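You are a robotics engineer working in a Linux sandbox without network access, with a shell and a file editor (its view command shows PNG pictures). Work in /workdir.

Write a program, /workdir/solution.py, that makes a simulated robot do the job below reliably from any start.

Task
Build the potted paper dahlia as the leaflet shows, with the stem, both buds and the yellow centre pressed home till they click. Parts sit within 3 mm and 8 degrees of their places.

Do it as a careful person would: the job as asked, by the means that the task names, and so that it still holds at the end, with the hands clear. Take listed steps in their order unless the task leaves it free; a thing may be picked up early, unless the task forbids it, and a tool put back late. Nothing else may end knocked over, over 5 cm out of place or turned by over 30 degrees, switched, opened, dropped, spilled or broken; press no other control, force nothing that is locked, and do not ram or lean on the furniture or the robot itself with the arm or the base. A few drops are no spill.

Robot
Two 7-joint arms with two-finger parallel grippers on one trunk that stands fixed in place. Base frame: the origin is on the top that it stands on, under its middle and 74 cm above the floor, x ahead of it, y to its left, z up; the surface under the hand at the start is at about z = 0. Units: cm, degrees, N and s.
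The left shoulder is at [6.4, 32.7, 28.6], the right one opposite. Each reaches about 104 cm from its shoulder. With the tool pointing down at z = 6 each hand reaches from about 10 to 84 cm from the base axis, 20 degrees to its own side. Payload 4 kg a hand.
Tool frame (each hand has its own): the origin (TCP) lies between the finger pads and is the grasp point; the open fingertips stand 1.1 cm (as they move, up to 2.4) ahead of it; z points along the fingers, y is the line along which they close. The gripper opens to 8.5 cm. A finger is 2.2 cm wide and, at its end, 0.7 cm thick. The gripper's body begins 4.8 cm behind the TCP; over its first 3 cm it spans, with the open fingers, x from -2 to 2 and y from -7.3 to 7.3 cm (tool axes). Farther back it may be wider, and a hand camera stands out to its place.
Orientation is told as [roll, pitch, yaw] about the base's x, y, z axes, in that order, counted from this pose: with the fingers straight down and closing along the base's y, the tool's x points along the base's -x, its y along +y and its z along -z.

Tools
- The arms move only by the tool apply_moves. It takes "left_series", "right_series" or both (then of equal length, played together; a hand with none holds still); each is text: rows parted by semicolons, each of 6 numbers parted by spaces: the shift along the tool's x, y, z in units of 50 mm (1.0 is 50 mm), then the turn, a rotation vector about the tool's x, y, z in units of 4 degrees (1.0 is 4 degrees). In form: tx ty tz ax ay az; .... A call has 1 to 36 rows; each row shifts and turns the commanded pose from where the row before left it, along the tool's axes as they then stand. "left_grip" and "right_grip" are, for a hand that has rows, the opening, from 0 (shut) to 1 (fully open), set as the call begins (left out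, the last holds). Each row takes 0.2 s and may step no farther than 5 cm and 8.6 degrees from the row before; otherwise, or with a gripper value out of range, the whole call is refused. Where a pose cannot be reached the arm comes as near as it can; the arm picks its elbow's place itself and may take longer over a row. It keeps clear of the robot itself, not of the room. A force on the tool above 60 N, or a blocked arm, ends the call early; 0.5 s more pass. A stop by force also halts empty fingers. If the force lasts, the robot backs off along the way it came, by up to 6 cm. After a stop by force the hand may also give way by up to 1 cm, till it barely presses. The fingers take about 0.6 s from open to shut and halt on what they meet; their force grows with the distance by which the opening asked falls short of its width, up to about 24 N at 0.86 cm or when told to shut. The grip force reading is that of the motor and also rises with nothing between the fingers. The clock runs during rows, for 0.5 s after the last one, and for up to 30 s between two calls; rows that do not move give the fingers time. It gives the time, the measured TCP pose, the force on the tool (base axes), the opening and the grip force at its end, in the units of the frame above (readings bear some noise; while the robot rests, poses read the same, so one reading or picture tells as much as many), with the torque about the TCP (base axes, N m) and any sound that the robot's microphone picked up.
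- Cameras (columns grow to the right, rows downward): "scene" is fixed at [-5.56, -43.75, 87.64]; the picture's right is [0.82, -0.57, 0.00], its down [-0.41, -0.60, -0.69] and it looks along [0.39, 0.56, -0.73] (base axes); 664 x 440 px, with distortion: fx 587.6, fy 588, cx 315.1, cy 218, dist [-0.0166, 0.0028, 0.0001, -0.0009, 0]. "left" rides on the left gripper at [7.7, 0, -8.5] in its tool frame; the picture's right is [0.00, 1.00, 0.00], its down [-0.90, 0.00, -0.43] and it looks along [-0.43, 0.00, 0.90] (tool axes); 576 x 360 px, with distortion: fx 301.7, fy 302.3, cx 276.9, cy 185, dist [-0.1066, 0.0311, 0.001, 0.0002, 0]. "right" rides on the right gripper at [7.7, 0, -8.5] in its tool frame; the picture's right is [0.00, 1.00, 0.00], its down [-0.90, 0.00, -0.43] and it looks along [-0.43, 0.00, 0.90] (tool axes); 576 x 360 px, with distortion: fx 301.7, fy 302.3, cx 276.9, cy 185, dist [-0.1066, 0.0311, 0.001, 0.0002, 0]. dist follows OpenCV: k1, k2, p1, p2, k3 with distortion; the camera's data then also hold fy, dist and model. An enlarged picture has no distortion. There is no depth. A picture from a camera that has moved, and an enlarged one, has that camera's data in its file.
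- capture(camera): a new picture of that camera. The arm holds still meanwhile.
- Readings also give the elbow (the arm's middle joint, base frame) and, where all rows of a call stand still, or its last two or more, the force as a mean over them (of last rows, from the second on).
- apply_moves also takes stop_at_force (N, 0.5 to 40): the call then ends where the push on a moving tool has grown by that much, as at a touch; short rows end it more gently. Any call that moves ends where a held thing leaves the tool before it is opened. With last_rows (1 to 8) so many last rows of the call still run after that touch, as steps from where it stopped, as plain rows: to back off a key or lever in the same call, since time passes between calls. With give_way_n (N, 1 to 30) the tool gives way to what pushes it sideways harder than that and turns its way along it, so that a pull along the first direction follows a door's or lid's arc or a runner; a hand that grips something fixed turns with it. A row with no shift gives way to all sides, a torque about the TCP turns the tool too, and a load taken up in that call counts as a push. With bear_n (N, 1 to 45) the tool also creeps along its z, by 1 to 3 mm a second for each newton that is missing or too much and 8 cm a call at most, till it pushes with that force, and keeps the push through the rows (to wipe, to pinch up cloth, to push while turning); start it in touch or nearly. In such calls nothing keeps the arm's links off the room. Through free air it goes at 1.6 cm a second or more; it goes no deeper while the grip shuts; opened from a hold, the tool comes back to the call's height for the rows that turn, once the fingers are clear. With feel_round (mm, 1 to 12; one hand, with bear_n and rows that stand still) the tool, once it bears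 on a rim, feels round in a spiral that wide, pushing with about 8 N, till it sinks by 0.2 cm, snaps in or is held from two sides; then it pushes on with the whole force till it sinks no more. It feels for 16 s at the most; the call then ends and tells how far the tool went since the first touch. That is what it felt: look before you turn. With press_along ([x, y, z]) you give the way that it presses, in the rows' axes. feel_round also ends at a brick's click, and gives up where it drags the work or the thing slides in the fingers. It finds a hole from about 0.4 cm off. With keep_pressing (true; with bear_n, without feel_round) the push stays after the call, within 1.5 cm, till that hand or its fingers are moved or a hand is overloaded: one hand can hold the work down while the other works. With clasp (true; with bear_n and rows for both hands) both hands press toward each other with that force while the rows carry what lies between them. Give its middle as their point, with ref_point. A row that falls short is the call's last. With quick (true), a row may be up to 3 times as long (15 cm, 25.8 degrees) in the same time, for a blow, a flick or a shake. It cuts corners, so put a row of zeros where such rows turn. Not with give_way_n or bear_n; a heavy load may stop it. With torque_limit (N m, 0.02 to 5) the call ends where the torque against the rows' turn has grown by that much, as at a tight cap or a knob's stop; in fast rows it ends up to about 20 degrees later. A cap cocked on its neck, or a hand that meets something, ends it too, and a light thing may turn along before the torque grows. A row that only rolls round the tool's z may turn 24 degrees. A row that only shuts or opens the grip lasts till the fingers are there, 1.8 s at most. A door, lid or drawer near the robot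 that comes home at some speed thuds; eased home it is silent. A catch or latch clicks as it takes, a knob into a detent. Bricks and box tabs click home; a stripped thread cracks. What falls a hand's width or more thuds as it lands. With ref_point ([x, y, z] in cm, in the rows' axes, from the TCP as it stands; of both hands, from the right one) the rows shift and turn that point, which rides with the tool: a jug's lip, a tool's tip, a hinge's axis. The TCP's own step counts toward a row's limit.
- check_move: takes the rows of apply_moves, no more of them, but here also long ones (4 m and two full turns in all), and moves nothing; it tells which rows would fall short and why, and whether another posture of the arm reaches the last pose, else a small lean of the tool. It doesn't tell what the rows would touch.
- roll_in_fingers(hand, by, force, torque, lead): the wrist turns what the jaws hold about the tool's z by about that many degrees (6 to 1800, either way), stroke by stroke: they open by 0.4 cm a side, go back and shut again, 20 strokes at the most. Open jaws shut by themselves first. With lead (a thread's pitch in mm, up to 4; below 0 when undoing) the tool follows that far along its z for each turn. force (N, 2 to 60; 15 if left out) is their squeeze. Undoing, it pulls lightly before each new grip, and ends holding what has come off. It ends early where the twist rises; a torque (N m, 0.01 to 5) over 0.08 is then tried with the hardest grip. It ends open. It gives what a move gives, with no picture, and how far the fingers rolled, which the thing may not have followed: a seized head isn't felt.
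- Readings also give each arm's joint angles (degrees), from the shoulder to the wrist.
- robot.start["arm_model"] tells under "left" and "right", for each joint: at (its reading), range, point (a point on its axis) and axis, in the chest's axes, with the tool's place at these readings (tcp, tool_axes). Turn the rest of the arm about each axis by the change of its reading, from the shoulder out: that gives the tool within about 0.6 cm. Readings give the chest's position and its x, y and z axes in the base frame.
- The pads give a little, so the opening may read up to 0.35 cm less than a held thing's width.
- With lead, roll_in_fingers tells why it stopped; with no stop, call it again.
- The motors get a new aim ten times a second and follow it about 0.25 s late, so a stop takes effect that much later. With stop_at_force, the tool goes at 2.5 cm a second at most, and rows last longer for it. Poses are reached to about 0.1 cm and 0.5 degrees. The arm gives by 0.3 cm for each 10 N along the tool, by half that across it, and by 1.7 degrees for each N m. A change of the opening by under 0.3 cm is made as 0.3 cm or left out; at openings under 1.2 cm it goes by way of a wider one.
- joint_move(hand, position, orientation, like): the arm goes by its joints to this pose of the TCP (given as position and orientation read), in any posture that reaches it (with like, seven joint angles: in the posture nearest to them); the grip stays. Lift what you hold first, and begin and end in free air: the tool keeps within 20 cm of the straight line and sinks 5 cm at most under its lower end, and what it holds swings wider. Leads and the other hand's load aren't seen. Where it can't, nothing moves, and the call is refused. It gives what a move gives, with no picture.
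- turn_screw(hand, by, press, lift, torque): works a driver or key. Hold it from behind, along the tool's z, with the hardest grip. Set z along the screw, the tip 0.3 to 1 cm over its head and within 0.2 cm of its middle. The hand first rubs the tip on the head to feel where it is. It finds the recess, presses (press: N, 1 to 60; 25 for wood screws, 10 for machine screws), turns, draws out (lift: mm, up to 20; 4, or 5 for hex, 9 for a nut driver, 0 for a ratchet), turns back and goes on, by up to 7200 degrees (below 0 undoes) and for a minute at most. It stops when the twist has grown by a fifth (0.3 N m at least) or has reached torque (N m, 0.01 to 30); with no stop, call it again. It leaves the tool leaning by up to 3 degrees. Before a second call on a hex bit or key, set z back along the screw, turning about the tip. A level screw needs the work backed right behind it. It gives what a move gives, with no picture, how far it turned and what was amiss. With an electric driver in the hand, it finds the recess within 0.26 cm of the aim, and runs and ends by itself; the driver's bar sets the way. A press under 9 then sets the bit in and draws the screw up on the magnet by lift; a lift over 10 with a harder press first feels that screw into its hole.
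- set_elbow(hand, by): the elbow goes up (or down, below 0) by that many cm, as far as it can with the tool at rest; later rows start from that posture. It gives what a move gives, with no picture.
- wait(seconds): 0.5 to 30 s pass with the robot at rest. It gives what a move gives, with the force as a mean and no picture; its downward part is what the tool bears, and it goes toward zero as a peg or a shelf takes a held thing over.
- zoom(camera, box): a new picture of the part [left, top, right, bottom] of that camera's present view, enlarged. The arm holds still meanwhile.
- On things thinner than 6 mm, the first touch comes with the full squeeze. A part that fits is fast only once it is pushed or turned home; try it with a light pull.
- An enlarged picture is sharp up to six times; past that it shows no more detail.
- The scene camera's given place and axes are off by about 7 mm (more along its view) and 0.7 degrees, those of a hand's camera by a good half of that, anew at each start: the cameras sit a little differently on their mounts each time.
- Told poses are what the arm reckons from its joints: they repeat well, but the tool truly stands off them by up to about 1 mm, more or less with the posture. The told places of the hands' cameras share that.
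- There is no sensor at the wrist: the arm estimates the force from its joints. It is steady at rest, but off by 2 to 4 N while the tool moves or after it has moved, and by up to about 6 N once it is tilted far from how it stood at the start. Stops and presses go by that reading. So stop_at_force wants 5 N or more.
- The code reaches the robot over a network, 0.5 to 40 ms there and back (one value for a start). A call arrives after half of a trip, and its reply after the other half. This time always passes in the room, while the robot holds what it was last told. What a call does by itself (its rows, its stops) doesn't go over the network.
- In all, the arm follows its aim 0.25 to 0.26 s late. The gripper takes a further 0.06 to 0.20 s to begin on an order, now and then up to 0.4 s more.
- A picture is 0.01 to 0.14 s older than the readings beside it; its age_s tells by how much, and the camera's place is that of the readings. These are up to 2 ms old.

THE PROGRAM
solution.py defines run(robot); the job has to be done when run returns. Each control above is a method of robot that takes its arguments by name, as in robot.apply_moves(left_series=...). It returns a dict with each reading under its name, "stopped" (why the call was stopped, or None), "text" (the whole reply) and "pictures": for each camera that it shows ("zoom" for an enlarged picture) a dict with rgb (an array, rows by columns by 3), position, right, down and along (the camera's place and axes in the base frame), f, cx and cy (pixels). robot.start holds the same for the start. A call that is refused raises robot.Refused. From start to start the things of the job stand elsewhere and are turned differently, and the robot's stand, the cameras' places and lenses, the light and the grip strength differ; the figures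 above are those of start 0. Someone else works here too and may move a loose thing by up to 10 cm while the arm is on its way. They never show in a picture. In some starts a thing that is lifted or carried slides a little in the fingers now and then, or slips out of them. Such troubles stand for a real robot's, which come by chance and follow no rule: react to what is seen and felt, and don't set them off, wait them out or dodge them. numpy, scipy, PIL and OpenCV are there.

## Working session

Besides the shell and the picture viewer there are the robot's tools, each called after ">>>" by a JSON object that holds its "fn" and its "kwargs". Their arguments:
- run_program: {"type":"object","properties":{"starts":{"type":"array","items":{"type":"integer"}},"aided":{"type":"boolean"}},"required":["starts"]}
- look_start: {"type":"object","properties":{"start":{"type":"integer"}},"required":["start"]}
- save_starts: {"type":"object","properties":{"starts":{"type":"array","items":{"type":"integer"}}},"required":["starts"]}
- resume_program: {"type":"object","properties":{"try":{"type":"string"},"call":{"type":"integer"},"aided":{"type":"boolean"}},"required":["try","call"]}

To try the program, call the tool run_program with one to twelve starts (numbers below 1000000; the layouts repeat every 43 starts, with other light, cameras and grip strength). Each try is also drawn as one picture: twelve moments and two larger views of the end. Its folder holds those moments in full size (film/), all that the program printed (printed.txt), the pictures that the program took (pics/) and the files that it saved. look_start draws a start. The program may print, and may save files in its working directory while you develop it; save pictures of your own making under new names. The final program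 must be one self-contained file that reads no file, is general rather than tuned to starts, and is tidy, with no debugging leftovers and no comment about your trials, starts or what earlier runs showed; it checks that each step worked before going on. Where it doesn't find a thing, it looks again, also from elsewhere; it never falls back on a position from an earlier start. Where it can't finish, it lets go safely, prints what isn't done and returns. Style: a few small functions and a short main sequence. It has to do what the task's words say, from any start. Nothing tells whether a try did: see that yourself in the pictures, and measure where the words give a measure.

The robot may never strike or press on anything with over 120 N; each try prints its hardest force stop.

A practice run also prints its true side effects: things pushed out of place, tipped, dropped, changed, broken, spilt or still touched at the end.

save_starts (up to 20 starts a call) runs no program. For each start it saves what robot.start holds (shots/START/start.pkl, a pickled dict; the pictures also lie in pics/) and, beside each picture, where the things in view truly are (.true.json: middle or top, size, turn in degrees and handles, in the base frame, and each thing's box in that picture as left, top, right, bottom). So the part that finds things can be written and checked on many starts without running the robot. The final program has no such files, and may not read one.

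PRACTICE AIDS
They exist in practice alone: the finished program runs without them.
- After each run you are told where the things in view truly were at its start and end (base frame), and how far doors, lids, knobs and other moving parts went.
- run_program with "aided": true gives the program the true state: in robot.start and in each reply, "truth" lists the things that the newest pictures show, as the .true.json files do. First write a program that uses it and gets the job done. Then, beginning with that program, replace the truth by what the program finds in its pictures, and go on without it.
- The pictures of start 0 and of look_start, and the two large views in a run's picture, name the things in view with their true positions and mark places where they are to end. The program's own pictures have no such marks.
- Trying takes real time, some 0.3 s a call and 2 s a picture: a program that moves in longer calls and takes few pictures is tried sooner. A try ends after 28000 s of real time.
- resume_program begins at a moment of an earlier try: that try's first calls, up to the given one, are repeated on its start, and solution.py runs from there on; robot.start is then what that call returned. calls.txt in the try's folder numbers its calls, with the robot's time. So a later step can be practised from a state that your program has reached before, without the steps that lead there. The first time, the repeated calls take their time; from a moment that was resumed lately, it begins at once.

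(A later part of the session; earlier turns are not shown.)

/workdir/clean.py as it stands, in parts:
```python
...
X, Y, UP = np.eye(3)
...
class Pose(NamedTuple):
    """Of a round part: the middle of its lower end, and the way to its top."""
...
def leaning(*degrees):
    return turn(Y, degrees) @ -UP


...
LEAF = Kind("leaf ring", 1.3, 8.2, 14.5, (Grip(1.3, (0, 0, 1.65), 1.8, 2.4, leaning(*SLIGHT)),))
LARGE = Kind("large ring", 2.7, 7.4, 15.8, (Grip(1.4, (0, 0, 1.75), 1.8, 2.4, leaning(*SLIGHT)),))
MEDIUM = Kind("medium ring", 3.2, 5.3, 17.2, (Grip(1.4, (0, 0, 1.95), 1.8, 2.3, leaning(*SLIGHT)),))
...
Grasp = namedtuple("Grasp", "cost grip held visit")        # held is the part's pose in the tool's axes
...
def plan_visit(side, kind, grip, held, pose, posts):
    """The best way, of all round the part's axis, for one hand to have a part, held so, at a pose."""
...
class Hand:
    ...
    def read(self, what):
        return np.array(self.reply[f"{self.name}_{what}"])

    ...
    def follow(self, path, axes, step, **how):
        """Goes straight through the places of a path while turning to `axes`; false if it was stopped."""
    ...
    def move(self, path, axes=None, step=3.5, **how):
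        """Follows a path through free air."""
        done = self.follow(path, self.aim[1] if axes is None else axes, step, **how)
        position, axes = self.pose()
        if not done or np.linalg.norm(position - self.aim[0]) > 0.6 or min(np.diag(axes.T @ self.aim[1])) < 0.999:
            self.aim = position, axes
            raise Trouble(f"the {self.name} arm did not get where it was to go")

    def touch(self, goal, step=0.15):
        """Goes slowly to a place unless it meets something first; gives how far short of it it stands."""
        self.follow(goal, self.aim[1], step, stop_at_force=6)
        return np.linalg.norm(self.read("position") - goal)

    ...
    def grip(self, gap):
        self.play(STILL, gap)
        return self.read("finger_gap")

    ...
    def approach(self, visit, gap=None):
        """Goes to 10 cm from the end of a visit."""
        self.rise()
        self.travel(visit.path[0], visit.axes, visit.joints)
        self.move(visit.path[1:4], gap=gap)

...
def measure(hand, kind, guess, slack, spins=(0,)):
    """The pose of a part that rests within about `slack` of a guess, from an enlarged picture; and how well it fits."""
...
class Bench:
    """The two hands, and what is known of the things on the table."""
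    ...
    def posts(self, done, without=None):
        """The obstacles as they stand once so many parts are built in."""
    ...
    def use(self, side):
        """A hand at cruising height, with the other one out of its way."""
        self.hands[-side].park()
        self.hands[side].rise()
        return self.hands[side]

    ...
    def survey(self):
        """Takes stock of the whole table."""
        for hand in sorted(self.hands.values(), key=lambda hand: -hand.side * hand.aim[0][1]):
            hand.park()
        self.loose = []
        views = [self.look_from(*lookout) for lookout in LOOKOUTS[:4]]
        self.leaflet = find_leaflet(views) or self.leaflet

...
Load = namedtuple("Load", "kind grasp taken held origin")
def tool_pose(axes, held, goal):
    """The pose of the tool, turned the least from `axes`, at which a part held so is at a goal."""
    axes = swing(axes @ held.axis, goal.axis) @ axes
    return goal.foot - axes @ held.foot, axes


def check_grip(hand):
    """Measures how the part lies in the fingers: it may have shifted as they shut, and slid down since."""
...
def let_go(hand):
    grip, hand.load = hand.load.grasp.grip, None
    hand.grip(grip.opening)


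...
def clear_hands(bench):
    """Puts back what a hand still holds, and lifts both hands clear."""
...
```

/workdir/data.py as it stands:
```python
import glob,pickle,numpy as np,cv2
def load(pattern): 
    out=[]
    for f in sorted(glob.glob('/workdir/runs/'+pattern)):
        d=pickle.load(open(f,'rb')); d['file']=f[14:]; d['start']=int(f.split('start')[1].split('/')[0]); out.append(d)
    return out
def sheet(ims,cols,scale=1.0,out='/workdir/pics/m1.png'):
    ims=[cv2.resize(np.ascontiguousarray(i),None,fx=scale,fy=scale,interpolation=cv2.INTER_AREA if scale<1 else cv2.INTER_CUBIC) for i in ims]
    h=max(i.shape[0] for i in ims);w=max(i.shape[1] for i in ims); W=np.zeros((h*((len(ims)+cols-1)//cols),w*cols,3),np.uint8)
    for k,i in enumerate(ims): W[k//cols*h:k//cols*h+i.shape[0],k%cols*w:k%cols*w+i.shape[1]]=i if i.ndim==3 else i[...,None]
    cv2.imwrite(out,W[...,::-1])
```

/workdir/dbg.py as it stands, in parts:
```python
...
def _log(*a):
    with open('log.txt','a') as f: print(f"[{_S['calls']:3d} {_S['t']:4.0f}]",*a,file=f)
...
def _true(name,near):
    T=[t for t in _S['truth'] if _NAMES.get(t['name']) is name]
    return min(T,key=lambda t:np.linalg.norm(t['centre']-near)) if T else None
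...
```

>>> {"fn": "run_program", "kwargs": {"starts": [4,36,37,20,6,0,2,7,8,9,10,11], "aided": true}}

```text
start 4: the program ran to its end; ended at 608 s after 299 calls; force stops 0; side effects: none; picture: runs/028_start4/film.png
truly, at the start (base frame, cm): plaster-filled pot middle [35.4, 11.1, 3.8], turned -146.0 degrees; leaf ring middle [22.7, 31.2, 0.7], turned 87.0 degrees; large petal ring middle [17.2, -14.9, 1.3], turned 165.0 degrees; medium petal ring middle [19.0, 2.2, 1.6], turned 10.0 degrees; small petal ring middle [39.6, 27.6, 1.6], turned -175.0 degrees; dahlia stem middle [39.6, -15.5, 8.6], turned -86.0 degrees; dahlia bud middle [37.9, -3.5, 0.8], turned -11.0 degrees; dahlia bud middle [35.5, -32.7, 0.8], turned 40.0 degrees; dahlia centre middle [46.2, -1.0, 1.0], turned -47.0 degrees; drilled block middle [39.6, -15.5, 1.4], turned -86.0 degrees; leaflet middle [66.4, -4.0, 13.3], turned -90.0 degrees
truly, at the end (base frame, cm): plaster-filled pot middle [35.4, 11.1, 3.8], turned -146.0 degrees; leaf ring middle [35.7, 10.8, 15.2], turned -35.0 degrees; large petal ring middle [35.4, 10.9, 17.2], turned -73.0 degrees; medium petal ring middle [35.5, 11.1, 18.8], turned -12.0 degrees; small petal ring middle [35.4, 11.1, 20.2], turned -131.0 degrees; dahlia stem middle [35.4, 11.1, 13.3], turned 65.0 degrees; dahlia bud middle [37.9, 12.8, 8.8], turned 59.0 degrees; dahlia bud middle [32.9, 9.4, 8.8], turned -162.0 degrees; dahlia centre middle [35.4, 11.1, 21.5], turned -162.0 degrees

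start 36: the program ran to its end; ended at 1238 s after 525 calls; force stops 0; side effects: none; picture: runs/028_start36/film.png
truly, at the start (base frame, cm): plaster-filled pot middle [35.9, -1.3, 3.8], turned 13.0 degrees; leaf ring middle [39.3, 36.2, 0.7], turned -2.0 degrees; large petal ring middle [25.5, -21.1, 1.3], turned -164.0 degrees; medium petal ring middle [44.6, 15.8, 1.6], turned -108.0 degrees; small petal ring middle [13.6, 17.1, 1.6], turned 108.0 degrees; dahlia stem middle [42.5, -20.0, 8.6], turned -90.0 degrees; dahlia bud middle [46.7, -20.1, 0.8], turned -29.0 degrees; dahlia bud middle [46.6, -32.7, 0.8], turned 169.0 degrees; dahlia centre middle [54.5, -21.9, 1.0], turned 176.0 degrees; drilled block middle [42.5, -20.0, 1.4], turned -90.0 degrees; leaflet middle [65.9, 3.2, 13.3], turned -96.0 degrees
truly, at the end (base frame, cm): plaster-filled pot middle [35.9, -1.3, 3.8], turned 13.0 degrees; leaf ring middle [39.3, 36.2, 0.7], turned -2.0 degrees; large petal ring middle [25.5, -21.1, 1.3], turned -164.0 degrees; medium petal ring middle [44.6, 15.8, 1.6], turned -108.0 degrees; small petal ring middle [13.6, 17.1, 1.6], turned 108.0 degrees; dahlia stem middle [35.9, -1.3, 13.3], turned 148.0 degrees; dahlia bud middle [35.3, -3.5, 8.3], turned 65.0 degrees; dahlia bud middle [33.0, -2.0, 8.8], turned 148.0 degrees; dahlia centre middle [54.5, -22.2, 1.0], turned -115.0 degrees
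the bud slipped out of the fingers
no hand can bring the bud to its place
the bud is nowhere to be seen
the bud is nowhere to be seen
the bud is nowhere to be seen
the bud is nowhere to be seen
not built in: bud, leaf ring, large ring, medium ring, small ring, centre

start 37: the program ran to its end; ended at 708 s after 326 calls; force stops 0; side effects: none; picture: runs/028_start37/film.png
truly, at the start (base frame, cm): plaster-filled pot middle [34.0, 8.2, 3.8], turned 88.0 degrees; leaf ring middle [36.0, 50.6, 0.7], turned 5.0 degrees; large petal ring middle [18.4, -17.5, 1.3], turned -174.0 degrees; medium petal ring middle [40.0, 28.1, 1.6], turned -50.0 degrees; small petal ring middle [18.9, 20.2, 1.6], turned -89.0 degrees; dahlia stem middle [33.5, -13.0, 8.6], turned -86.0 degrees; dahlia bud middle [27.8, 30.2, 0.8], turned 49.0 degrees; dahlia bud middle [37.6, -15.8, 0.8], turned -43.0 degrees; dahlia centre middle [19.8, -1.1, 1.0], turned 98.0 degrees; leaflet middle [61.1, 8.1, 13.3], turned -85.0 degrees; drilled block middle [33.5, -13.0, 1.4], turned -86.0 degrees; ribbon reel middle [58.5, 61.5, 1.1], turned -90.0 degrees; crepe fold middle [67.0, 60.0, 1.8], turned -89.0 degrees; crepe fold middle [67.0, 60.0, 0.6], turned -94.0 degrees; ribbon reel middle [56.5, 68.5, 1.1], turned -90.0 degrees; dye tub middle [69.0, -21.0, 2.7], turned -80.0 degrees
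truly, at the end (base frame, cm): plaster-filled pot middle [34.0, 8.2, 3.8], turned 88.0 degrees; leaf ring middle [34.3, 8.2, 15.2], turned 6.0 degrees; large petal ring middle [34.0, 8.0, 17.2], turned -54.0 degrees; medium petal ring middle [34.0, 8.3, 18.8], turned 54.0 degrees; small petal ring middle [34.0, 8.2, 20.2], turned 91.0 degrees; dahlia stem middle [34.0, 8.2, 13.3], turned 140.0 degrees; dahlia bud middle [33.9, 5.2, 8.8], turned -52.0 degrees; dahlia centre middle [34.0, 8.2, 21.5], turned 159.0 degrees
the fingers missed the centre

start 20: the program ran to its end; ended at 635 s after 313 calls; force stops 0; side effects: none; picture: runs/028_start20/film.png
truly, at the start (base frame, cm): plaster-filled pot middle [35.4, 3.6, 3.8], turned 33.0 degrees; leaf ring middle [39.6, 28.0, 0.7], turned -152.0 degrees; large petal ring middle [24.7, -30.4, 1.3], turned 12.0 degrees; medium petal ring middle [10.0, 14.0, 1.6], turned 134.0 degrees; small petal ring middle [49.6, -5.9, 1.6], turned 128.0 degrees; dahlia stem middle [41.8, -31.8, 8.6], turned -107.0 degrees; dahlia bud middle [49.5, -25.4, 0.8], turned 21.0 degrees; dahlia bud middle [50.5, -16.4, 0.8], turned 6.0 degrees; dahlia centre middle [23.7, -16.3, 1.0], turned 141.0 degrees; leaflet middle [67.9, 1.8, 13.3], turned -88.0 degrees; drilled block middle [41.8, -31.8, 1.4], turned -107.0 degrees; dye tub middle [72.0, -46.5, 2.7], turned -115.0 degrees; plaster tub middle [73.0, -58.0, 4.0], turned -90.0 degrees; dye tub middle [74.0, -41.0, 2.7], turned -80.0 degrees; dye tub middle [67.0, -68.0, 2.7], turned -70.0 degrees; dye tub middle [75.0, -66.5, 2.7], turned -85.0 degrees
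truly, at the end (base frame, cm): plaster-filled pot middle [35.4, 3.6, 3.8], turned 33.0 degrees; leaf ring middle [35.8, 3.5, 15.2], turned -25.0 degrees; large petal ring middle [35.3, 3.7, 17.2], turned 133.0 degrees; medium petal ring middle [35.3, 3.7, 18.8], turned 119.0 degrees; small petal ring middle [35.3, 3.6, 20.2], turned -98.0 degrees; dahlia stem middle [35.4, 3.6, 13.3], turned 132.0 degrees; dahlia bud middle [32.9, 2.0, 8.8], turned -131.0 degrees; dahlia bud middle [37.9, 5.2, 8.8], turned 68.0 degrees; dahlia centre middle [35.4, 3.6, 21.5], turned -150.0 degrees
the fingers missed the medium ring

start 6: the program ran to its end; ended at 550 s after 277 calls; force stops 0; side effects: none; picture: runs/028_start6/film.png
truly, at the start (base frame, cm): plaster-filled pot middle [34.8, -4.0, 3.8], turned 176.0 degrees; leaf ring middle [29.0, 24.3, 0.7], turned -40.0 degrees; large petal ring middle [32.6, -20.5, 1.3], turned -93.0 degrees; medium petal ring middle [13.7, -2.8, 1.6], turned -77.0 degrees; small petal ring middle [48.0, 9.5, 1.6], turned -129.0 degrees; dahlia stem middle [47.3, -16.5, 8.6], turned -95.0 degrees; dahlia bud middle [16.6, -19.2, 0.8], turned -149.0 degrees; dahlia bud middle [48.2, -36.7, 0.8], turned -135.0 degrees; dahlia centre middle [40.6, 4.9, 1.0], turned -14.0 degrees; leaflet middle [64.9, 0.0, 13.3], turned -90.0 degrees; drilled block middle [47.3, -16.5, 1.4], turned -95.0 degrees
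truly, at the end (base frame, cm): plaster-filled pot middle [34.8, -4.0, 3.8], turned 176.0 degrees; leaf ring middle [34.9, -3.7, 15.2], turned 74.0 degrees; large petal ring middle [34.7, -4.1, 17.2], turned -129.0 degrees; medium petal ring middle [34.7, -4.1, 18.8], turned -120.0 degrees; small petal ring middle [34.8, -4.0, 20.2], turned -9.0 degrees; dahlia stem middle [34.8, -4.0, 13.3], turned -65.0 degrees; dahlia centre middle [34.8, -4.0, 21.5], turned -90.0 degrees

start 0: the program ran to its end; ended at 726 s after 324 calls; force stops 0; side effects: none; picture: runs/028_start0/film.png
truly, at the start (base frame, cm): plaster-filled pot middle [41.1, 15.5, 3.8], turned -81.0 degrees; leaf ring middle [14.5, 50.9, 0.7], turned 18.0 degrees; large petal ring middle [25.0, -5.3, 1.3], turned -87.0 degrees; medium petal ring middle [45.7, 30.7, 1.6], turned -83.0 degrees; small petal ring middle [29.4, 26.1, 1.6], turned 118.0 degrees; dahlia stem middle [48.8, -11.9, 8.6], turned -81.0 degrees; dahlia bud middle [17.6, 8.4, 0.8], turned -126.0 degrees; dahlia bud middle [41.4, -23.4, 0.8], turned -40.0 degrees; dahlia centre middle [53.3, 4.4, 1.0], turned -155.0 degrees; drilled block middle [48.8, -11.9, 1.4], turned -81.0 degrees; leaflet middle [68.5, 19.8, 13.3], turned -84.0 degrees; dye tub middle [74.0, -21.0, 2.7], turned -80.0 degrees; dye tub middle [72.0, -26.5, 2.7], turned -115.0 degrees
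truly, at the end (base frame, cm): plaster-filled pot middle [41.1, 15.4, 3.8], turned -81.0 degrees; large petal ring middle [41.0, 15.4, 17.2], turned -156.0 degrees; medium petal ring middle [42.2, -1.1, 3.0], turned -59.0 degrees; small petal ring middle [29.4, 26.1, 1.6], turned 118.0 degrees; dahlia stem middle [41.1, 15.4, 13.3], turned 133.0 degrees; dahlia centre middle [34.1, -0.1, 1.0], turned -77.0 degrees
the medium ring slipped out of the fingers
the fingers missed the medium ring
the right arm did not get where it was to go
the medium ring slipped out of the fingers
the medium ring is no longer where it was
the medium ring is no longer where it was
not built in: medium ring, small ring, centre

start 2: the program ran to its end; ended at 605 s after 287 calls; force stops 0; side effects: none; picture: runs/028_start2/film.png
truly, at the start (base frame, cm): plaster-filled pot middle [16.7, 15.0, 3.8], turned 77.0 degrees; leaf ring middle [23.8, 39.9, 0.7], turned -85.0 degrees; large petal ring middle [18.3, -20.1, 1.3], turned 6.0 degrees; medium petal ring middle [31.6, 8.3, 1.6], turned -11.0 degrees; small petal ring middle [39.7, 23.3, 1.6], turned 160.0 degrees; dahlia stem middle [39.1, -18.2, 8.6], turned -78.0 degrees; dahlia bud middle [30.7, -6.5, 0.8], turned -47.0 degrees; dahlia bud middle [45.5, 5.0, 0.8], turned -49.0 degrees; drilled block middle [39.1, -18.2, 1.4], turned -78.0 degrees; leaflet middle [64.1, 9.8, 13.3], turned -83.0 degrees; ribbon reel middle [58.5, 56.5, 1.1], turned -90.0 degrees; ribbon reel middle [56.5, 63.5, 1.1], turned -90.0 degrees; ribbon reel middle [51.0, 69.0, 1.1], turned -90.0 degrees; crepe fold middle [67.0, 55.0, 1.8], turned -89.0 degrees; ribbon reel middle [58.0, 70.0, 1.1], turned -90.0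 degrees; crepe fold middle [67.0, 55.0, 0.6], turned -94.0 degrees
truly, at the end (base frame, cm): leaf ring middle [16.3, 15.0, 15.2], turned 169.0 degrees; large petal ring middle [16.6, 14.9, 17.2], turned -169.0 degrees; medium petal ring middle [16.7, 15.0, 18.8], turned 67.0 degrees; small petal ring middle [16.8, 15.0, 20.2], turned 135.0 degrees; dahlia stem middle [16.7, 15.0, 13.3], turned -123.0 degrees; dahlia bud middle [17.3, 17.9, 8.8], turned 49.0 degrees; dahlia centre middle [16.7, 15.0, 21.5], turned -31.0 degrees

start 7: the program ran to its end; ended at 522 s after 261 calls; force stops 0; side effects: none; picture: runs/028_start7/film.png
truly, at the start (base frame, cm): plaster-filled pot middle [35.0, -1.4, 3.8], turned -63.0 degrees; leaf ring middle [24.6, 44.9, 0.7], turned -5.0 degrees; large petal ring middle [13.7, -15.1, 1.3], turned -2.0 degrees; medium petal ring middle [15.4, 16.4, 1.6], turned -166.0 degrees; small petal ring middle [37.2, 19.5, 1.6], turned 65.0 degrees; dahlia stem middle [38.8, -22.3, 8.6], turned -84.0 degrees; dahlia bud middle [48.2, -30.1, 0.8], turned 30.0 degrees; dahlia bud middle [45.6, -7.3, 0.8], turned -95.0 degrees; dahlia centre middle [21.7, 5.6, 1.0], turned 53.0 degrees; leaflet middle [66.3, 1.9, 13.3], turned -89.0 degrees; drilled block middle [38.8, -22.3, 1.4], turned -84.0 degrees
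truly, at the end (base frame, cm): plaster-filled pot middle [35.0, -1.4, 3.8], turned -63.0 degrees; leaf ring middle [35.1, -1.1, 15.2], turned 67.0 degrees; large petal ring middle [34.9, -1.5, 17.2], turned -143.0 degrees; medium petal ring middle [35.1, -1.5, 18.8], turned -55.0 degrees; small petal ring middle [35.0, -1.4, 20.2], turned -157.0 degrees; dahlia stem middle [35.0, -1.4, 13.3], turned 162.0 degrees; dahlia bud middle [36.3, -4.1, 8.8], turned -77.0 degrees; dahlia bud middle [33.6, 1.3, 8.8], turned 59.0 degrees; dahlia centre middle [35.0, -1.4, 21.5], turned 60.0 degrees

start 8: the program ran to its end; ended at 554 s after 241 calls; force stops 0; side effects: none; picture: runs/028_start8/film.png
truly, at the start (base frame, cm): plaster-filled pot middle [38.3, 8.5, 3.8], turned 149.0 degrees; leaf ring middle [43.6, 31.1, 0.7], turned -123.0 degrees; large petal ring middle [21.8, -12.7, 1.3], turned 20.0 degrees; medium petal ring middle [23.9, 28.7, 1.6], turned 89.0 degrees; small petal ring middle [22.8, 11.2, 1.6], turned -47.0 degrees; dahlia stem middle [52.4, -1.2, 8.6], turned -84.0 degrees; dahlia bud middle [52.3, 13.1, 0.8], turned -61.0 degrees; dahlia bud middle [46.8, -11.3, 0.8], turned 135.0 degrees; dahlia centre middle [15.5, 2.6, 1.0], turned -56.0 degrees; drilled block middle [52.4, -1.2, 1.4], turned -84.0 degrees; leaflet middle [68.5, 5.6, 13.3], turned -88.0 degrees; dye tub middle [72.0, -26.5, 2.7], turned -115.0 degrees; dye tub middle [74.0, -21.0, 2.7], turned -80.0 degrees
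truly, at the end (base frame, cm): plaster-filled pot middle [38.3, 8.6, 3.8], turned 150.0 degrees; leaf ring middle [38.7, 8.4, 15.2], turned -9.0 degrees; large petal ring middle [38.4, 8.4, 17.2], turned -36.0 degrees; medium petal ring middle [38.2, 8.6, 18.8], turned 158.0 degrees; small petal ring middle [38.4, 8.5, 20.2], turned 25.0 degrees; dahlia stem middle [38.3, 8.6, 13.3], turned -157.0 degrees; dahlia bud middle [35.8, 10.1, 8.8], turned 166.0 degrees; dahlia bud middle [40.9, 7.0, 8.8], turned -47.0 degrees; dahlia centre middle [38.3, 8.6, 21.5], turned -72.0 degrees

start 9: the program ran to its end; ended at 656 s after 310 calls; force stops 0; side effects: none; picture: runs/028_start9/film.png
truly, at the start (base frame, cm): plaster-filled pot middle [14.8, 20.1, 3.8], turned -83.0 degrees; leaf ring middle [29.3, 52.9, 0.7], turned -116.0 degrees; large petal ring middle [22.2, -17.3, 1.3], turned 133.0 degrees; medium petal ring middle [34.3, 25.8, 1.6], turned 135.0 degrees; small petal ring middle [44.9, 8.0, 1.6], turned -49.0 degrees; dahlia stem middle [41.5, -15.6, 8.6], turned -89.0 degrees; dahlia bud middle [17.2, 5.7, 0.8], turned -139.0 degrees; dahlia bud middle [47.7, -4.8, 0.8], turned -27.0 degrees; dahlia centre middle [53.1, 18.8, 1.0], turned 11.0 degrees; drilled block middle [41.5, -15.6, 1.4], turned -89.0 degrees; ribbon reel middle [63.5, 61.5, 1.1], turned -90.0 degrees; leaflet middle [67.8, 12.0, 13.3], turned -88.0 degrees; crepe fold middle [72.0, 60.0, 1.8], turned -89.0 degrees; crepe fold middle [72.0, 60.0, 0.6], turned -94.0 degrees; ribbon reel middle [61.5, 68.5, 1.1], turned -90.0 degrees
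truly, at the end (base frame, cm): plaster-filled pot middle [14.8, 20.1, 3.8], turned -82.0 degrees; leaf ring middle [27.2, 4.5, 0.7], turned -133.0 degrees; large petal ring middle [22.2, -17.3, 1.3], turned 133.0 degrees; medium petal ring middle [34.3, 25.8, 1.6], turned 135.0 degrees; small petal ring middle [44.9, 8.0, 1.6], turned -49.0 degrees; dahlia stem middle [14.8, 20.1, 13.3], turned -178.0 degrees; dahlia bud middle [14.4, 23.1, 8.8], turned 47.0 degrees; dahlia bud middle [15.2, 17.2, 8.8], turned -30.0 degrees; dahlia centre middle [53.1, 18.8, 1.0], turned 11.0 degrees
the leaf ring can't be brought to its place as it is held
the leaf ring slipped out of the fingers
the leaf ring slipped out of the fingers
the leaf ring is no longer where it was
the leaf ring slipped out of the fingers
the leaf ring slipped out of the fingers
not built in: leaf ring, large ring, medium ring, small ring, centre

start 10: the program ran to its end; ended at 622 s after 329 calls; force stops 0; side effects: none; picture: runs/028_start10/film.png
truly, at the start (base frame, cm): plaster-filled pot middle [13.8, 18.7, 3.8], turned -177.0 degrees; leaf ring middle [23.3, 42.0, 0.7], turned 79.0 degrees; large petal ring middle [9.8, -17.6, 1.3], turned 76.0 degrees; medium petal ring middle [25.7, 3.9, 1.6], turned 28.0 degrees; small petal ring middle [43.1, 36.0, 1.6], turned -10.0 degrees; dahlia stem middle [39.1, -15.6, 8.6], turned -113.0 degrees; dahlia bud middle [41.0, 16.6, 0.8], turned -145.0 degrees; dahlia bud middle [43.7, -1.4, 0.8], turned -165.0 degrees; dahlia centre middle [36.4, 8.8, 1.0], turned -48.0 degrees; leaflet middle [61.9, 6.1, 13.3], turned -94.0 degrees; drilled block middle [39.1, -15.6, 1.4], turned -113.0 degrees; ribbon reel middle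 [58.5, 56.5, 1.1], turned -90.0 degrees; ribbon reel middle [51.0, 69.0, 1.1], turned -90.0 degrees; ribbon reel middle [56.5, 63.5, 1.1], turned -90.0 degrees; ribbon reel middle [58.0, 70.0, 1.1], turned -90.0 degrees
truly, at the end (base frame, cm): plaster-filled pot middle [13.8, 18.7, 3.8], turned -177.0 degrees; leaf ring middle [23.3, 42.0, 0.7], turned 79.0 degrees; large petal ring middle [9.8, -17.6, 1.3], turned 76.0 degrees; medium petal ring middle [25.7, 3.9, 1.6], turned 28.0 degrees; small petal ring middle [43.1, 36.0, 1.6], turned -10.0 degrees; dahlia stem middle [13.8, 18.7, 13.3], turned -155.0 degrees; dahlia bud middle [16.8, 18.9, 8.8], turned -42.0 degrees; dahlia bud middle [43.8, -1.0, 0.8], turned 140.0 degrees; dahlia centre middle [36.4, 8.8, 1.0], turned -48.0 degrees
the right arm found no way: it found no way there; nothing moved
the right arm found no way: it found no way there; nothing moved
the right arm found no way: it found no way there; nothing moved
the left arm found no way: it found no way there; nothing moved
the left arm found no way: it found no way there; nothing moved
the right arm found no way: it found no way there; nothing moved
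not built in: bud, leaf ring, large ring, medium ring, small ring, centre

start 11: the program ran to its end; ended at 813 s after 372 calls; force stops 0; side effects: none; picture: runs/028_start11/film.png
truly, at the start (base frame, cm): plaster-filled pot middle [23.8, 5.6, 3.8], turned -80.0 degrees; leaf ring middle [31.5, 32.7, 0.7], turned 1.0 degrees; large petal ring middle [17.4, -12.4, 1.3], turned -103.0 degrees; medium petal ring middle [42.9, 6.1, 1.6], turned 86.0 degrees; small petal ring middle [23.0, 18.9, 1.6], turned -73.0 degrees; dahlia stem middle [40.8, -12.8, 8.6], turned -97.0 degrees; dahlia bud middle [41.3, 20.1, 0.8], turned 92.0 degrees; dahlia bud middle [35.2, -29.5, 0.8], turned 143.0 degrees; dahlia centre middle [13.8, 3.2, 1.0], turned -74.0 degrees; drilled block middle [40.8, -12.8, 1.4], turned -97.0 degrees; leaflet middle [64.0, 3.0, 13.3], turned -87.0 degrees; ribbon reel middle [58.5, 56.5, 1.1], turned -90.0 degrees; crepe fold middle [67.0, 55.0, 1.8], turned -89.0 degrees
truly, at the end (base frame, cm): plaster-filled pot middle [23.8, 5.6, 3.8], turned -80.0 degrees; leaf ring middle [24.2, 5.6, 15.2], turned 9.0 degrees; large petal ring middle [23.7, 5.5, 17.2], turned -148.0 degrees; medium petal ring middle [23.8, 5.7, 18.8], turned 98.0 degrees; small petal ring middle [23.8, 5.6, 20.2], turned -61.0 degrees; dahlia stem middle [23.8, 5.6, 13.3], turned 81.0 degrees; dahlia bud middle [24.3, 2.7, 8.8], turned -33.0 degrees; dahlia centre middle [23.8, 5.6, 21.5], turned 74.0 degrees
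the fingers missed the medium ring
something is in the way of the fingers at the medium ring
something is in the way of the fingers at the medium ring
the medium ring slipped out of the fingers
```

```bash
cd /workdir; cat > tr.py <<'E'
import sys,re
# context before each trouble
run=sys.argv[1]; n=int(sys.argv[2]) if len(sys.argv)>2 else 6; mx=int(sys.argv[3]) if len(sys.argv)>3 else 99
L=[l.rstrip() for l in open(f'runs/{run}/log.txt')]
L=[l for l in L if not re.search(r'measure v\d+ \w+ [a-z ]+ 0\.5 ',l)]
keep=set(); k=0
for i,l in enumerate(L):
    if 'TROUBLE' in l and k<mx:
        k+=1; j=i
        while j>0 and 'TAKE' not in L[j] and i-j<n: j-=1
        keep|=set(range(j,i+1))
for i in sorted(keep):
    l=L[i].replace("stopped in row","row").replace(" heard None","").replace("'stop_at_force': 6","touch").replace(" hand)",")"); print(re.sub(r' +',' ',l)[:190])
E
python3 tr.py 028_start36 12 2; echo; python3 tr.py 028_start0 10
```

```text
[ 96 157] TAKE bud -1 cost 2.2 width 2.45 lean -68 (21.4 8.1 2.7)
[100 173] measure v49 right bud 0.3 q 0.47 mid (21.95 5.84 0.78) tilt 79 az -84 ERR (0.05 0.14 -0.02) tilt 80 yaw -28.0
[105 179] squeezed gap 2.38 force 6.2
[108 183] grip v50 bud q 0.41 F 6.4 gap 2.38 at (-0.08 -0.00 1.51) lean (-69.6 0.0) tilt 80 TRUE (-2.12 -0.04 2.25) tilt 80 err (0.08 0.04 -0.00)
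[110 194] carried cost 0.6 (31.7 -1.3 11.6)
[113 197] seat v51 q 0.63 (33.02 -2.02 5.70) moved (0.09 0.02 0.00)
[114 197] grip v52 bud q 0.16 F 6.6 gap 2.38 at (0.04 -0.05 1.51) lean (-64.5 1.8) tilt 6 TRUE (-2.12 -0.21 2.28) tilt 6 err (0.27 0.10 0.13)
[116 201] right {touch} (31.92 -1.41 13.34) F (-0 3 -1) gap 2.38 | row 8 (right): FORCE
[117 210] right {'bear_n': 8, 'feel_round': 5} (32.10 -1.73 11.31) F (-1 4 -0) gap 2.02 | row 3 (right): the held thing left the tool
[117 210] TROUBLE enter the bud slipped out of the fingers
[185 407] measure v87 right bud 0.3 q 0.49 mid (46.74 -32.46 0.78) tilt 79 az 172 ERR (0.14 -0.06 -0.02) tilt 79 yaw 112.0
[190 414] squeezed gap 2.38 force 6.6
[193 418] grip v88 bud q 0.49 F 6.6 gap 2.38 at (-0.04 0.00 1.58) lean (-76.4 -0.1) tilt 79 TRUE (-2.13 0.01 2.09) tilt 80 err (0.05 -0.00 -0.02)
[195 427] carried cost 0.8 (31.7 -1.3 11.4)
[198 431] seat v89 q 0.37 (33.06 -2.01 5.70) moved (0.04 0.01 0.00)
[199 431] grip v90 bud q 0.47 F 5.7 gap 2.38 at (-0.07 -0.00 1.62) lean (-76.6 -0.2) tilt 0 TRUE (-2.18 0.05 2.10) tilt 1 err (0.07 -0.05 0.01)
[201 434] right {touch} (31.69 -1.26 13.66) F (2 -0 1) gap 2.38 | row 4 (right): FORCE
[202 440] right {'bear_n': 8, 'feel_round': 5} (31.87 -1.12 12.21) F (2 2 0) gap 2.38 | row 3 (right): it sank and bears again, or is held from two sides
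[203 441] entered (0.31 0.09 0.83)
[207 447] right {touch} (32.03 -1.41 15.07) F (1 2 2) gap 0.0 | row 8 (right): FORCE
[208 449] right {'bear_n': 18} (32.05 -1.44 13.77) F (1 -0 13) gap 0.0 | None
[210 453] right {'bear_n': 24} (32.13 -1.48 13.21) F (1 2 24) gap 0.0 heard snap | None
[213 458] TROUBLE build_in no hand can bring the bud to its place

[183 361] TAKE medium ring 1 cost 0.2 width 1.8 lean -0 (45.5 30.5 3.4)
[186 369] measure v61 left medium ring 0.3 q 0.46 mid (45.77 30.91 1.62) tilt 0 az -180 ERR (0.07 0.21 0.02) tilt 0 yaw -83.0
[193 380] grip v62 medium ring q 0.42 F 22.3 gap 1.65 at (-0.17 0.01 1.99) lean (-0.7 -0.1) tilt 1 TRUE (-0.23 0.13 1.84) tilt 0 err (0.06 -0.13 -0.05)
[195 387] carried cost 0.0 (41.1 15.7 20.6)
[200 392] left {} (51.76 8.89 29.58) F (-1 -1 -1) gap 0.0 | row 7 (left): the held thing left the tool
[200 392] TROUBLE sight_seat the medium ring slipped out of the fingers
[235 465] TAKE medium ring -1 cost 13.1 width 1.8 lean 24 (50.9 8.0 3.2)
[238 482] measure v74 right medium ring 0.3 q 0.50 mid (50.53 8.88 1.62) tilt 0 az -180 ERR (-0.07 -0.12 0.02) tilt 0 yaw 29.0
[241 487] right {touch} (51.03 8.19 3.56) F (-3 -1 2) gap 2.28 | row 7 (right): FORCE
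[243 489] TROUBLE take the fingers missed the medium ring
[259 531] TAKE medium ring -1 cost 14.0 width 1.8 lean 18 (50.7 8.2 3.3)
[262 546] measure v82 right medium ring 0.3 q 0.49 mid (50.44 8.95 1.63) tilt 0 az -180 ERR (-0.16 -0.15 0.03) tilt 0 yaw 30.0
[269 556] grip v83 medium ring q 0.49 F 23.8 gap 1.8 at (0.09 0.01 2.15) lean (16.8 0.1) tilt 1 TRUE (0.03 -0.17 1.92) tilt 1 err (-0.00 0.17 0.04)
[270 556] REFUSED joint_move it found no way there; nothing moved
[273 570] carried cost 0.0 (40.6 15.6 20.7)
[278 576] TROUBLE sight_seat the right arm did not get where it was to go
[280 578] REFUSED joint_move it found no way there; nothing moved
[283 593] right {} (50.62 8.26 13.34) F (-2 0 1) gap 0.0 | row 9 (right): the held thing left the tool
[283 593] TROUBLE clear_hands the medium ring slipped out of the fingers
[299 634] TAKE medium ring -1 cost 0.3 width 1.8 lean -0 (42.5 -1.0 3.4)
[302 649] measure v92 right medium ring 0.3 q 0.05 mid (41.89 -1.06 1.61) tilt 0 az -180 ERR (-0.31 0.04 -1.39) tilt 162 yaw -59.0
[302 649] TROUBLE take the medium ring is no longer where it was
[318 689] TAKE medium ring -1 cost 1.5 width 1.8 lean 6 (42.4 -1.2 3.3)
[321 707] measure v100 right medium ring 0.3 q 0.04 mid (42.66 -0.44 1.61) tilt 0 az -180 ERR (0.46 0.66 -1.39) tilt 162 yaw -59.0
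[321 707] TROUBLE take the medium ring is no longer where it was
```

```bash
cd /workdir; python3 tr.py 028_start9 7; echo; python3 tr.py 028_start10 4 3
```

```text
[128 246] TAKE leaf ring 1 cost 6.2 width 1.8 lean 6 (29.5 53.0 2.9)
[131 258] measure v54 left leaf ring 0.3 q 0.45 mid (29.58 53.27 0.69) tilt 0 az -180 ERR (0.28 0.37 -0.01) tilt 0 yaw -116.0
[138 268] grip v55 leaf ring q 0.38 F 32.2 gap 1.68 at (0.18 -0.00 1.57) lean (1.7 0.2) tilt 4 TRUE (-0.25 0.13 2.26) tilt 5 err (0.44 -0.14 -0.04)
[138 268] TROUBLE carry the leaf ring can't be brought to its place as it is held
[164 316] TAKE leaf ring 1 cost 7.2 width 1.8 lean 12 (29.3 53.2 2.9)
[168 333] measure v67 left leaf ring 0.3 q 0.45 mid (29.49 53.22 0.69) tilt 0 az -180 ERR (0.19 0.42 -0.01) tilt 0 yaw -113.0
[171 339] left {touch} (29.53 53.65 3.12) F (-1 0 -0) gap 2.41 | row 7 (left): FORCE
[176 344] grip v68 leaf ring q 0.36 F 33.2 gap 1.68 at (0.06 -0.00 1.74) lean (10.6 0.1) tilt 1 TRUE (-0.24 -0.15 2.52) tilt 2 err (0.42 0.15 -0.14)
[178 352] carried cost 3.0 (14.9 19.9 17.5)
[183 356] left {} (3.39 19.14 30.77) F (0 -0 -2) gap 0.0 heard thud | row 6 (left): the held thing left the tool
[183 356] TROUBLE sight_seat the leaf ring slipped out of the fingers
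[200 392] TAKE leaf ring -1 cost 1.5 width 1.8 lean 6 (16.8 -2.1 2.9)
[203 403] measure v79 right leaf ring 0.3 q 0.39 mid (16.97 -1.94 0.69) tilt 0 az -180 ERR (-0.13 0.36 -0.01) tilt 0 yaw -49.0
[210 413] grip v80 leaf ring q 0.37 F 30.4 gap 1.68 at (0.13 0.00 1.55) lean (0.5 0.2) tilt 5 TRUE (-0.06 0.35 2.29) tilt 6 err (0.19 -0.35 -0.09)
[212 424] carried cost 0.2 (14.8 20.2 17.4)
[217 428] right {} (3.80 23.75 29.84) F (0 -1 -0) gap 0.0 heard thud | row 7 (right): the held thing left the tool
[217 428] TROUBLE sight_seat the leaf ring slipped out of the fingers
[235 472] TAKE leaf ring -1 cost 8.4 width 1.8 lean -0 (4.0 11.4 3.0)
[238 482] measure v91 right leaf ring 0.3 q 0.07 mid (4.60 11.49 0.65) tilt 0 az -180 ERR (-0.90 0.19 -0.05) tilt 0 yaw 57.0
[238 482] TROUBLE take the leaf ring is no longer where it was
[256 519] TAKE leaf ring -1 cost 11.5 width 1.8 lean -6 (5.3 10.8 2.9)
[259 528] measure v101 right leaf ring 0.3 q 0.38 mid (5.27 10.88 0.68) tilt 0 az -180 ERR (-0.23 -0.42 -0.02) tilt 0 yaw 57.0
[266 539] grip v102 leaf ring q 0.41 F 32.9 gap 1.82 at (-0.12 -0.00 1.71) lean (9.5 0.4) tilt 16 TRUE (-0.35 0.24 2.51) tilt 15 err (0.33 -0.25 -0.15)
[268 555] carried cost 0.0 (14.9 19.7 17.5)
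[273 560] right {} (6.05 22.88 30.74) F (-1 -1 -1) gap 0.0 heard thud | row 7 (right): the held thing left the tool
[273 560] TROUBLE sight_seat the leaf ring slipped out of the fingers
[290 603] TAKE leaf ring -1 cost 8.8 width 1.8 lean -0 (12.2 6.9 3.0)
[293 616] measure v113 right leaf ring 0.3 q 0.39 mid (12.51 7.11 0.69) tilt 0 az -180 ERR (-0.29 0.01 -0.01) tilt 0 yaw 0.0
[300 626] grip v114 leaf ring q 0.41 F 30.4 gap 1.72 at (0.04 0.00 1.50) lean (0.6 0.5) tilt 1 TRUE (0.22 0.18 2.25) tilt 0 err (-0.17 -0.18 -0.10)
[302 634] carried cost 0.2 (14.8 20.1 17.3)
[307 638] right {} (9.30 25.24 29.88) F (1 -0 0) gap 0.0 heard thud | row 5 (right): the held thing left the tool
[307 638] TROUBLE sight_seat the leaf ring slipped out of the fingers

[110 194] squeezed gap 2.45 force 8.4
[113 198] grip v53 bud q 0.43 F 8.4 gap 2.45 at (0.01 0.00 1.46) lean (-77.3 1.0) tilt 80 TRUE (-2.31 -0.08 1.93) tilt 79 err (0.27 0.05 -0.00)
[114 198] REFUSED joint_move it found no way there; nothing moved
[116 205] REFUSED joint_move it found no way there; nothing moved
[116 205] TROUBLE carry the right arm found no way: it found no way there; nothing moved
[150 273] squeezed gap 2.38 force 7.8
[153 277] grip v67 bud q 0.39 F 8.3 gap 2.38 at (0.02 0.01 1.70) lean (70.5 0.6) tilt 81 TRUE (2.15 0.02 2.22) tilt 81 err (-0.15 -0.04 0.18)
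[154 277] REFUSED joint_move it found no way there; nothing moved
[156 282] REFUSED joint_move it found no way there; nothing moved
[156 282] TROUBLE carry the right arm found no way: it found no way there; nothing moved
[190 348] squeezed gap 2.38 force 7.5
[193 352] grip v81 bud q 0.45 F 7.1 gap 2.38 at (-0.04 0.03 1.69) lean (-77.6 0.4) tilt 81 TRUE (-2.31 -0.03 2.14) tilt 80 err (0.22 0.05 -0.00)
[194 352] REFUSED joint_move it found no way there; nothing moved
[196 358] REFUSED joint_move it found no way there; nothing moved
[196 358] TROUBLE carry the right arm found no way: it found no way there; nothing moved
```

```bash
cd /workdir; python3 tr.py 028_start11 7; echo; python3 tr.py 028_start20 7; echo; python3 tr.py 028_start37 7; echo; for k in leaf large medium small; do echo $k; grep -h "grip v.* $k" runs/02[78]*/log.txt | awk 'NR%2==1' | sed -E 's/.* F ([0-9.]+) gap ([0-9.]+) at \(\S+ \S+ (\S+)\).*TRUE \(\S+ \S+ (\S+)\).*/\2:\4/' | tr '\n' ' '; echo; done
```

```text
[197 394] TAKE medium ring 1 cost 0.0 width 1.8 lean -0 (42.9 5.8 3.4)
[200 399] measure v61 left medium ring 0.3 q 0.38 mid (42.92 6.00 1.64) tilt 0 az -180 ERR (0.02 -0.10 0.04) tilt 0 yaw 86.0
[204 405] TROUBLE take the fingers missed the medium ring
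[221 451] TAKE medium ring 1 cost 14.2 width 1.8 lean 24 (35.5 6.4 3.2)
[225 470] measure v69 left medium ring 0.3 q 0.40 mid (35.03 6.01 1.61) tilt 0 az -180 ERR (0.03 -0.19 0.01) tilt 0 yaw 87.0
[228 475] left {touch} (35.66 6.62 3.61) F (-0 1 0) gap 2.27 | row 6 (left): FORCE
[228 475] TROUBLE take something is in the way of the fingers at the medium ring
[244 515] TAKE medium ring -1 cost 14.4 width 1.8 lean 24 (35.5 5.2 3.2)
[247 530] measure v77 right medium ring 0.3 q 0.42 mid (35.11 5.99 1.63) tilt 0 az -180 ERR (0.11 -0.21 0.03) tilt 0 yaw 87.0
[250 535] right {touch} (35.76 5.40 3.60) F (-0 -1 2) gap 2.31 | row 7 (right): FORCE
[250 535] TROUBLE take something is in the way of the fingers at the medium ring
[266 576] TAKE medium ring 1 cost 15.1 width 1.8 lean 18 (35.5 6.1 3.3)
[270 595] measure v85 left medium ring 0.3 q 0.38 mid (35.07 5.97 1.63) tilt 0 az -180 ERR (0.07 -0.13 0.03) tilt 0 yaw 87.0
[273 600] left {touch} (35.64 6.29 3.53) F (0 -0 0) gap 2.27 | row 7 (left): FORCE
[277 605] left {} (35.33 6.07 24.00) F (-1 -2 -2) gap 0.0 heard thud | row 6 (left): the held thing left the tool
[277 605] TROUBLE take the medium ring slipped out of the fingers

[199 391] TAKE medium ring -1 cost 0.0 width 1.8 lean -0 (10.0 13.6 3.4)
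[203 417] measure v64 right medium ring 0.3 q 0.42 mid (10.05 13.92 1.64) tilt 0 az -180 ERR (0.05 -0.08 0.04) tilt 0 yaw 134.0
[207 423] TROUBLE take the fingers missed the medium ring

[254 511] TAKE centre 1 cost 2.1 width 2.2 lean -70 (20.0 -3.0 2.7)
[258 536] measure v73 left centre 0.3 q 0.48 mid (19.76 -1.21 1.05) tilt 84 az 98 ERR (-0.04 -0.11 0.05) tilt 84 yaw 98.0
[262 542] TROUBLE take the fingers missed the centre

leaf
1.76:2.27 1.76:2.34 1.71:2.25 1.71:2.31 1.8:2.48 1.78:2.32 1.77:2.32 1.68:2.24 1.78:2.26 1.68:2.25 1.75:2.28 1.76:2.44 1.8:2.32 1.68:2.26 1.68:2.29 1.72:2.25 
large
1.68:1.96 1.68:1.91 1.68:1.76 1.68:1.80 1.68:1.87 1.75:1.83 1.77:1.87 1.8:1.86 1.75:1.80 1.71:1.83 1.75:1.78 1.64:2.11 1.77:1.84 
medium
1.76:1.78 1.76:1.83 1.78:1.71 1.78:1.71 1.65:1.84 1.75:1.87 1.67:1.88 1.77:1.79 1.68:1.74 1.77:1.82 1.75:1.80 1.79:1.83 1.68:1.74 
small
4.84:1.55 4.84:1.49 4.76:1.69 4.76:1.71 4.69:1.56 4.69:1.63 4.72:1.59 4.8:1.57 4.67:1.49 4.87:1.56 4.93:1.62 4.88:1.53 4.56:1.68 4.67:1.60 
```

```bash
cd /workdir; python3 lv.py 028_start36 50 52 028_start0 62 74 83 92
```

```text
(no output)
```

View /workdir/pics/m1.png

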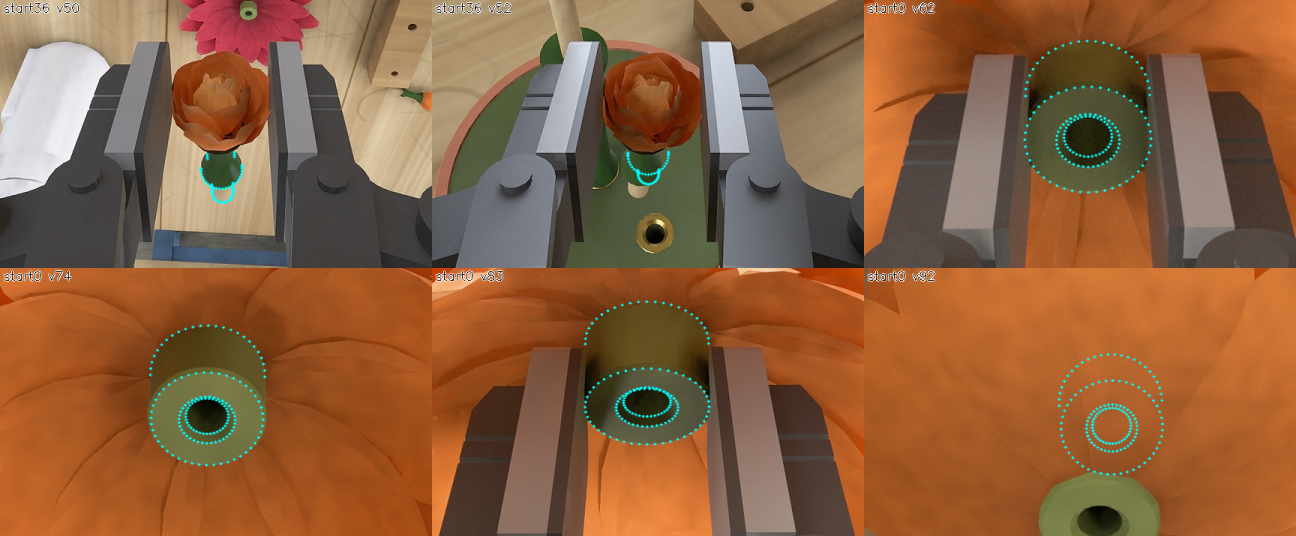

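```bash
cd /workdir; grep -h "measure.*medium" runs/028_start20/log.txt | cut -c1-140; grep -h "measure.*centre" runs/028_start37/log.txt | cut -c1-140; cat > x1.py <<'E'

def _run(robot):
    bench=Bench(robot); clear_hands(bench); bench.survey()
    for kind,lean,xt,gap in [(MEDIUM,0,0,2.3),(MEDIUM,12,.5,2.3),(MEDIUM,24,.8,2.3),(MEDIUM,-24,-.8,2.3),(MEDIUM,40,.95,2.3),(MEDIUM,24,.5,2.3),(LARGE,0,0,2.4),(LARGE,24,.8,2.4),(LEAF,0,0,2.4),(LEAF,24,.8,2.4)]:
        part=[p for p in bench.loose if p.kind is kind][0]; grip=kind.grips[0]
        axis=leaning(lean)[0]; held=Pose(np.array([xt,0,2.37])+0.5*axis-grip.hold*axis,axis)
        visit=min((plan_visit(s,kind,grip,held,part.pose,bench.posts(0,part)) for s in(1,-1)),key=by_cost)
        hand=bench.use(visit.side); hand.approach(visit,gap)
        pose,q=measure(hand,kind,part.pose,.3); position,axes=tool_pose(visit.axes,held,pose)
        hand.move(position+4*UP,axes); hand.touch(position+.8*UP,step=.5); hand.touch(position-.6*UP); z1=hand.read('position')[2]-position[2]
        hand.follow(hand.aim[0]-.3*UP,axes,.5); hand.reply=robot.wait(seconds=.5); z2=hand.read('position')[2]-position[2]; f2=hand.read('wrist_force')[2]
        g=hand.grip(0); hand.reply=robot.wait(seconds=.5); z3=hand.read('position')[2]-position[2]; f3=hand.read('wrist_force')[2]
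        h=Pose((pose.foot-hand.pose()[0])@axes,axis); hand.load=Load(kind,Grasp(0,grip,h,visit),h,h,pose)
        _log('EXP',kind.name,lean,xt,f'engage at touch {.5-z1:.2f} pressed {.5-z2:.2f} F{f2:.0f} shut {.5-z3:.2f} F{f3:.0f} gap {g}')
        try:
            hand.move(position+4*UP,step=1.5); check_grip(hand)
            P,A=hand.pose(); t=_true(kind,P); top=(np.array(t['centre'])+(grip.hold-kind.length/2)*UP-P)@A
            _log('EXP   true engagement',round((2.38-top[2])/np.cos(np.radians(lean)),2),'tilt',t['tilt'])
            for i in range(3): hand.move([position+14*UP,position+4*UP],step=4.9)
            check_grip(hand)
            hand.touch(position+.8*UP,step=.5); hand.touch(position-.1*UP); let_go(hand)
        except Trouble as e: _log('EXP',e); hand.grip(3)
        hand.move(hand.aim[0]+4*UP); hand.move(visit.path[3]); part.pose,q=measure(hand,kind,pose,.5)
    hand.grip(0); hand.reply=robot.wait(seconds=.5); _log('EXP empty force',hand.read('finger_force'))
E
cat clean.py dbg.py x1.py > solution.py
```

```text
[ 12   29] measure v6 left medium ring 0.5 q 0.53 mid (9.96 13.62 1.60) tilt 0 az -180 ERR (-0.04 -0.38 0.00) tilt 0 yaw 134.0
[203  417] measure v64 right medium ring 0.3 q 0.42 mid (10.05 13.92 1.64) tilt 0 az -180 ERR (0.05 -0.08 0.04) tilt 0 yaw 134.0
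[214  441] measure v66 left medium ring 0.5 q 0.54 mid (14.38 15.73 1.60) tilt 0 az -180 ERR (-0.02 -0.37 0.00) tilt 0 yaw 147.0
[235  476] measure v80 right medium ring 0.3 q 0.44 mid (14.44 16.02 1.64) tilt 0 az -180 ERR (0.04 -0.08 0.04) tilt 0 yaw 147.0
[ 14   28] measure v9 left centre 0.5 q 0.44 mid (19.74 -1.27 1.05) tilt 84 az 98 ERR (-0.06 -0.17 0.05) tilt 84 yaw 98.0
[258  536] measure v73 left centre 0.3 q 0.48 mid (19.76 -1.21 1.05) tilt 84 az 98 ERR (-0.04 -0.11 0.05) tilt 84 yaw 98.0
[269  561] measure v75 left centre 0.5 q 0.36 mid (24.15 6.40 1.04) tilt 84 az 129 ERR (0.05 -0.20 0.04) tilt 85 yaw 43.0
[280  596] measure v79 right centre 0.3 q 0.43 mid (24.23 6.55 1.07) tilt 84 az 128 ERR (0.13 -0.05 0.07) tilt 85 yaw 43.0
[296  620] measure v81 right centre 0.5 q 0.48 mid (22.09 -5.99 1.05) tilt 84 az 128 ERR (0.19 0.01 0.05) tilt 85 yaw 43.0
[300  648] measure v82 left centre 0.3 q 0.49 mid (22.00 -6.12 1.06) tilt 84 az 129 ERR (0.10 -0.12 0.06) tilt 85 yaw 43.0
```

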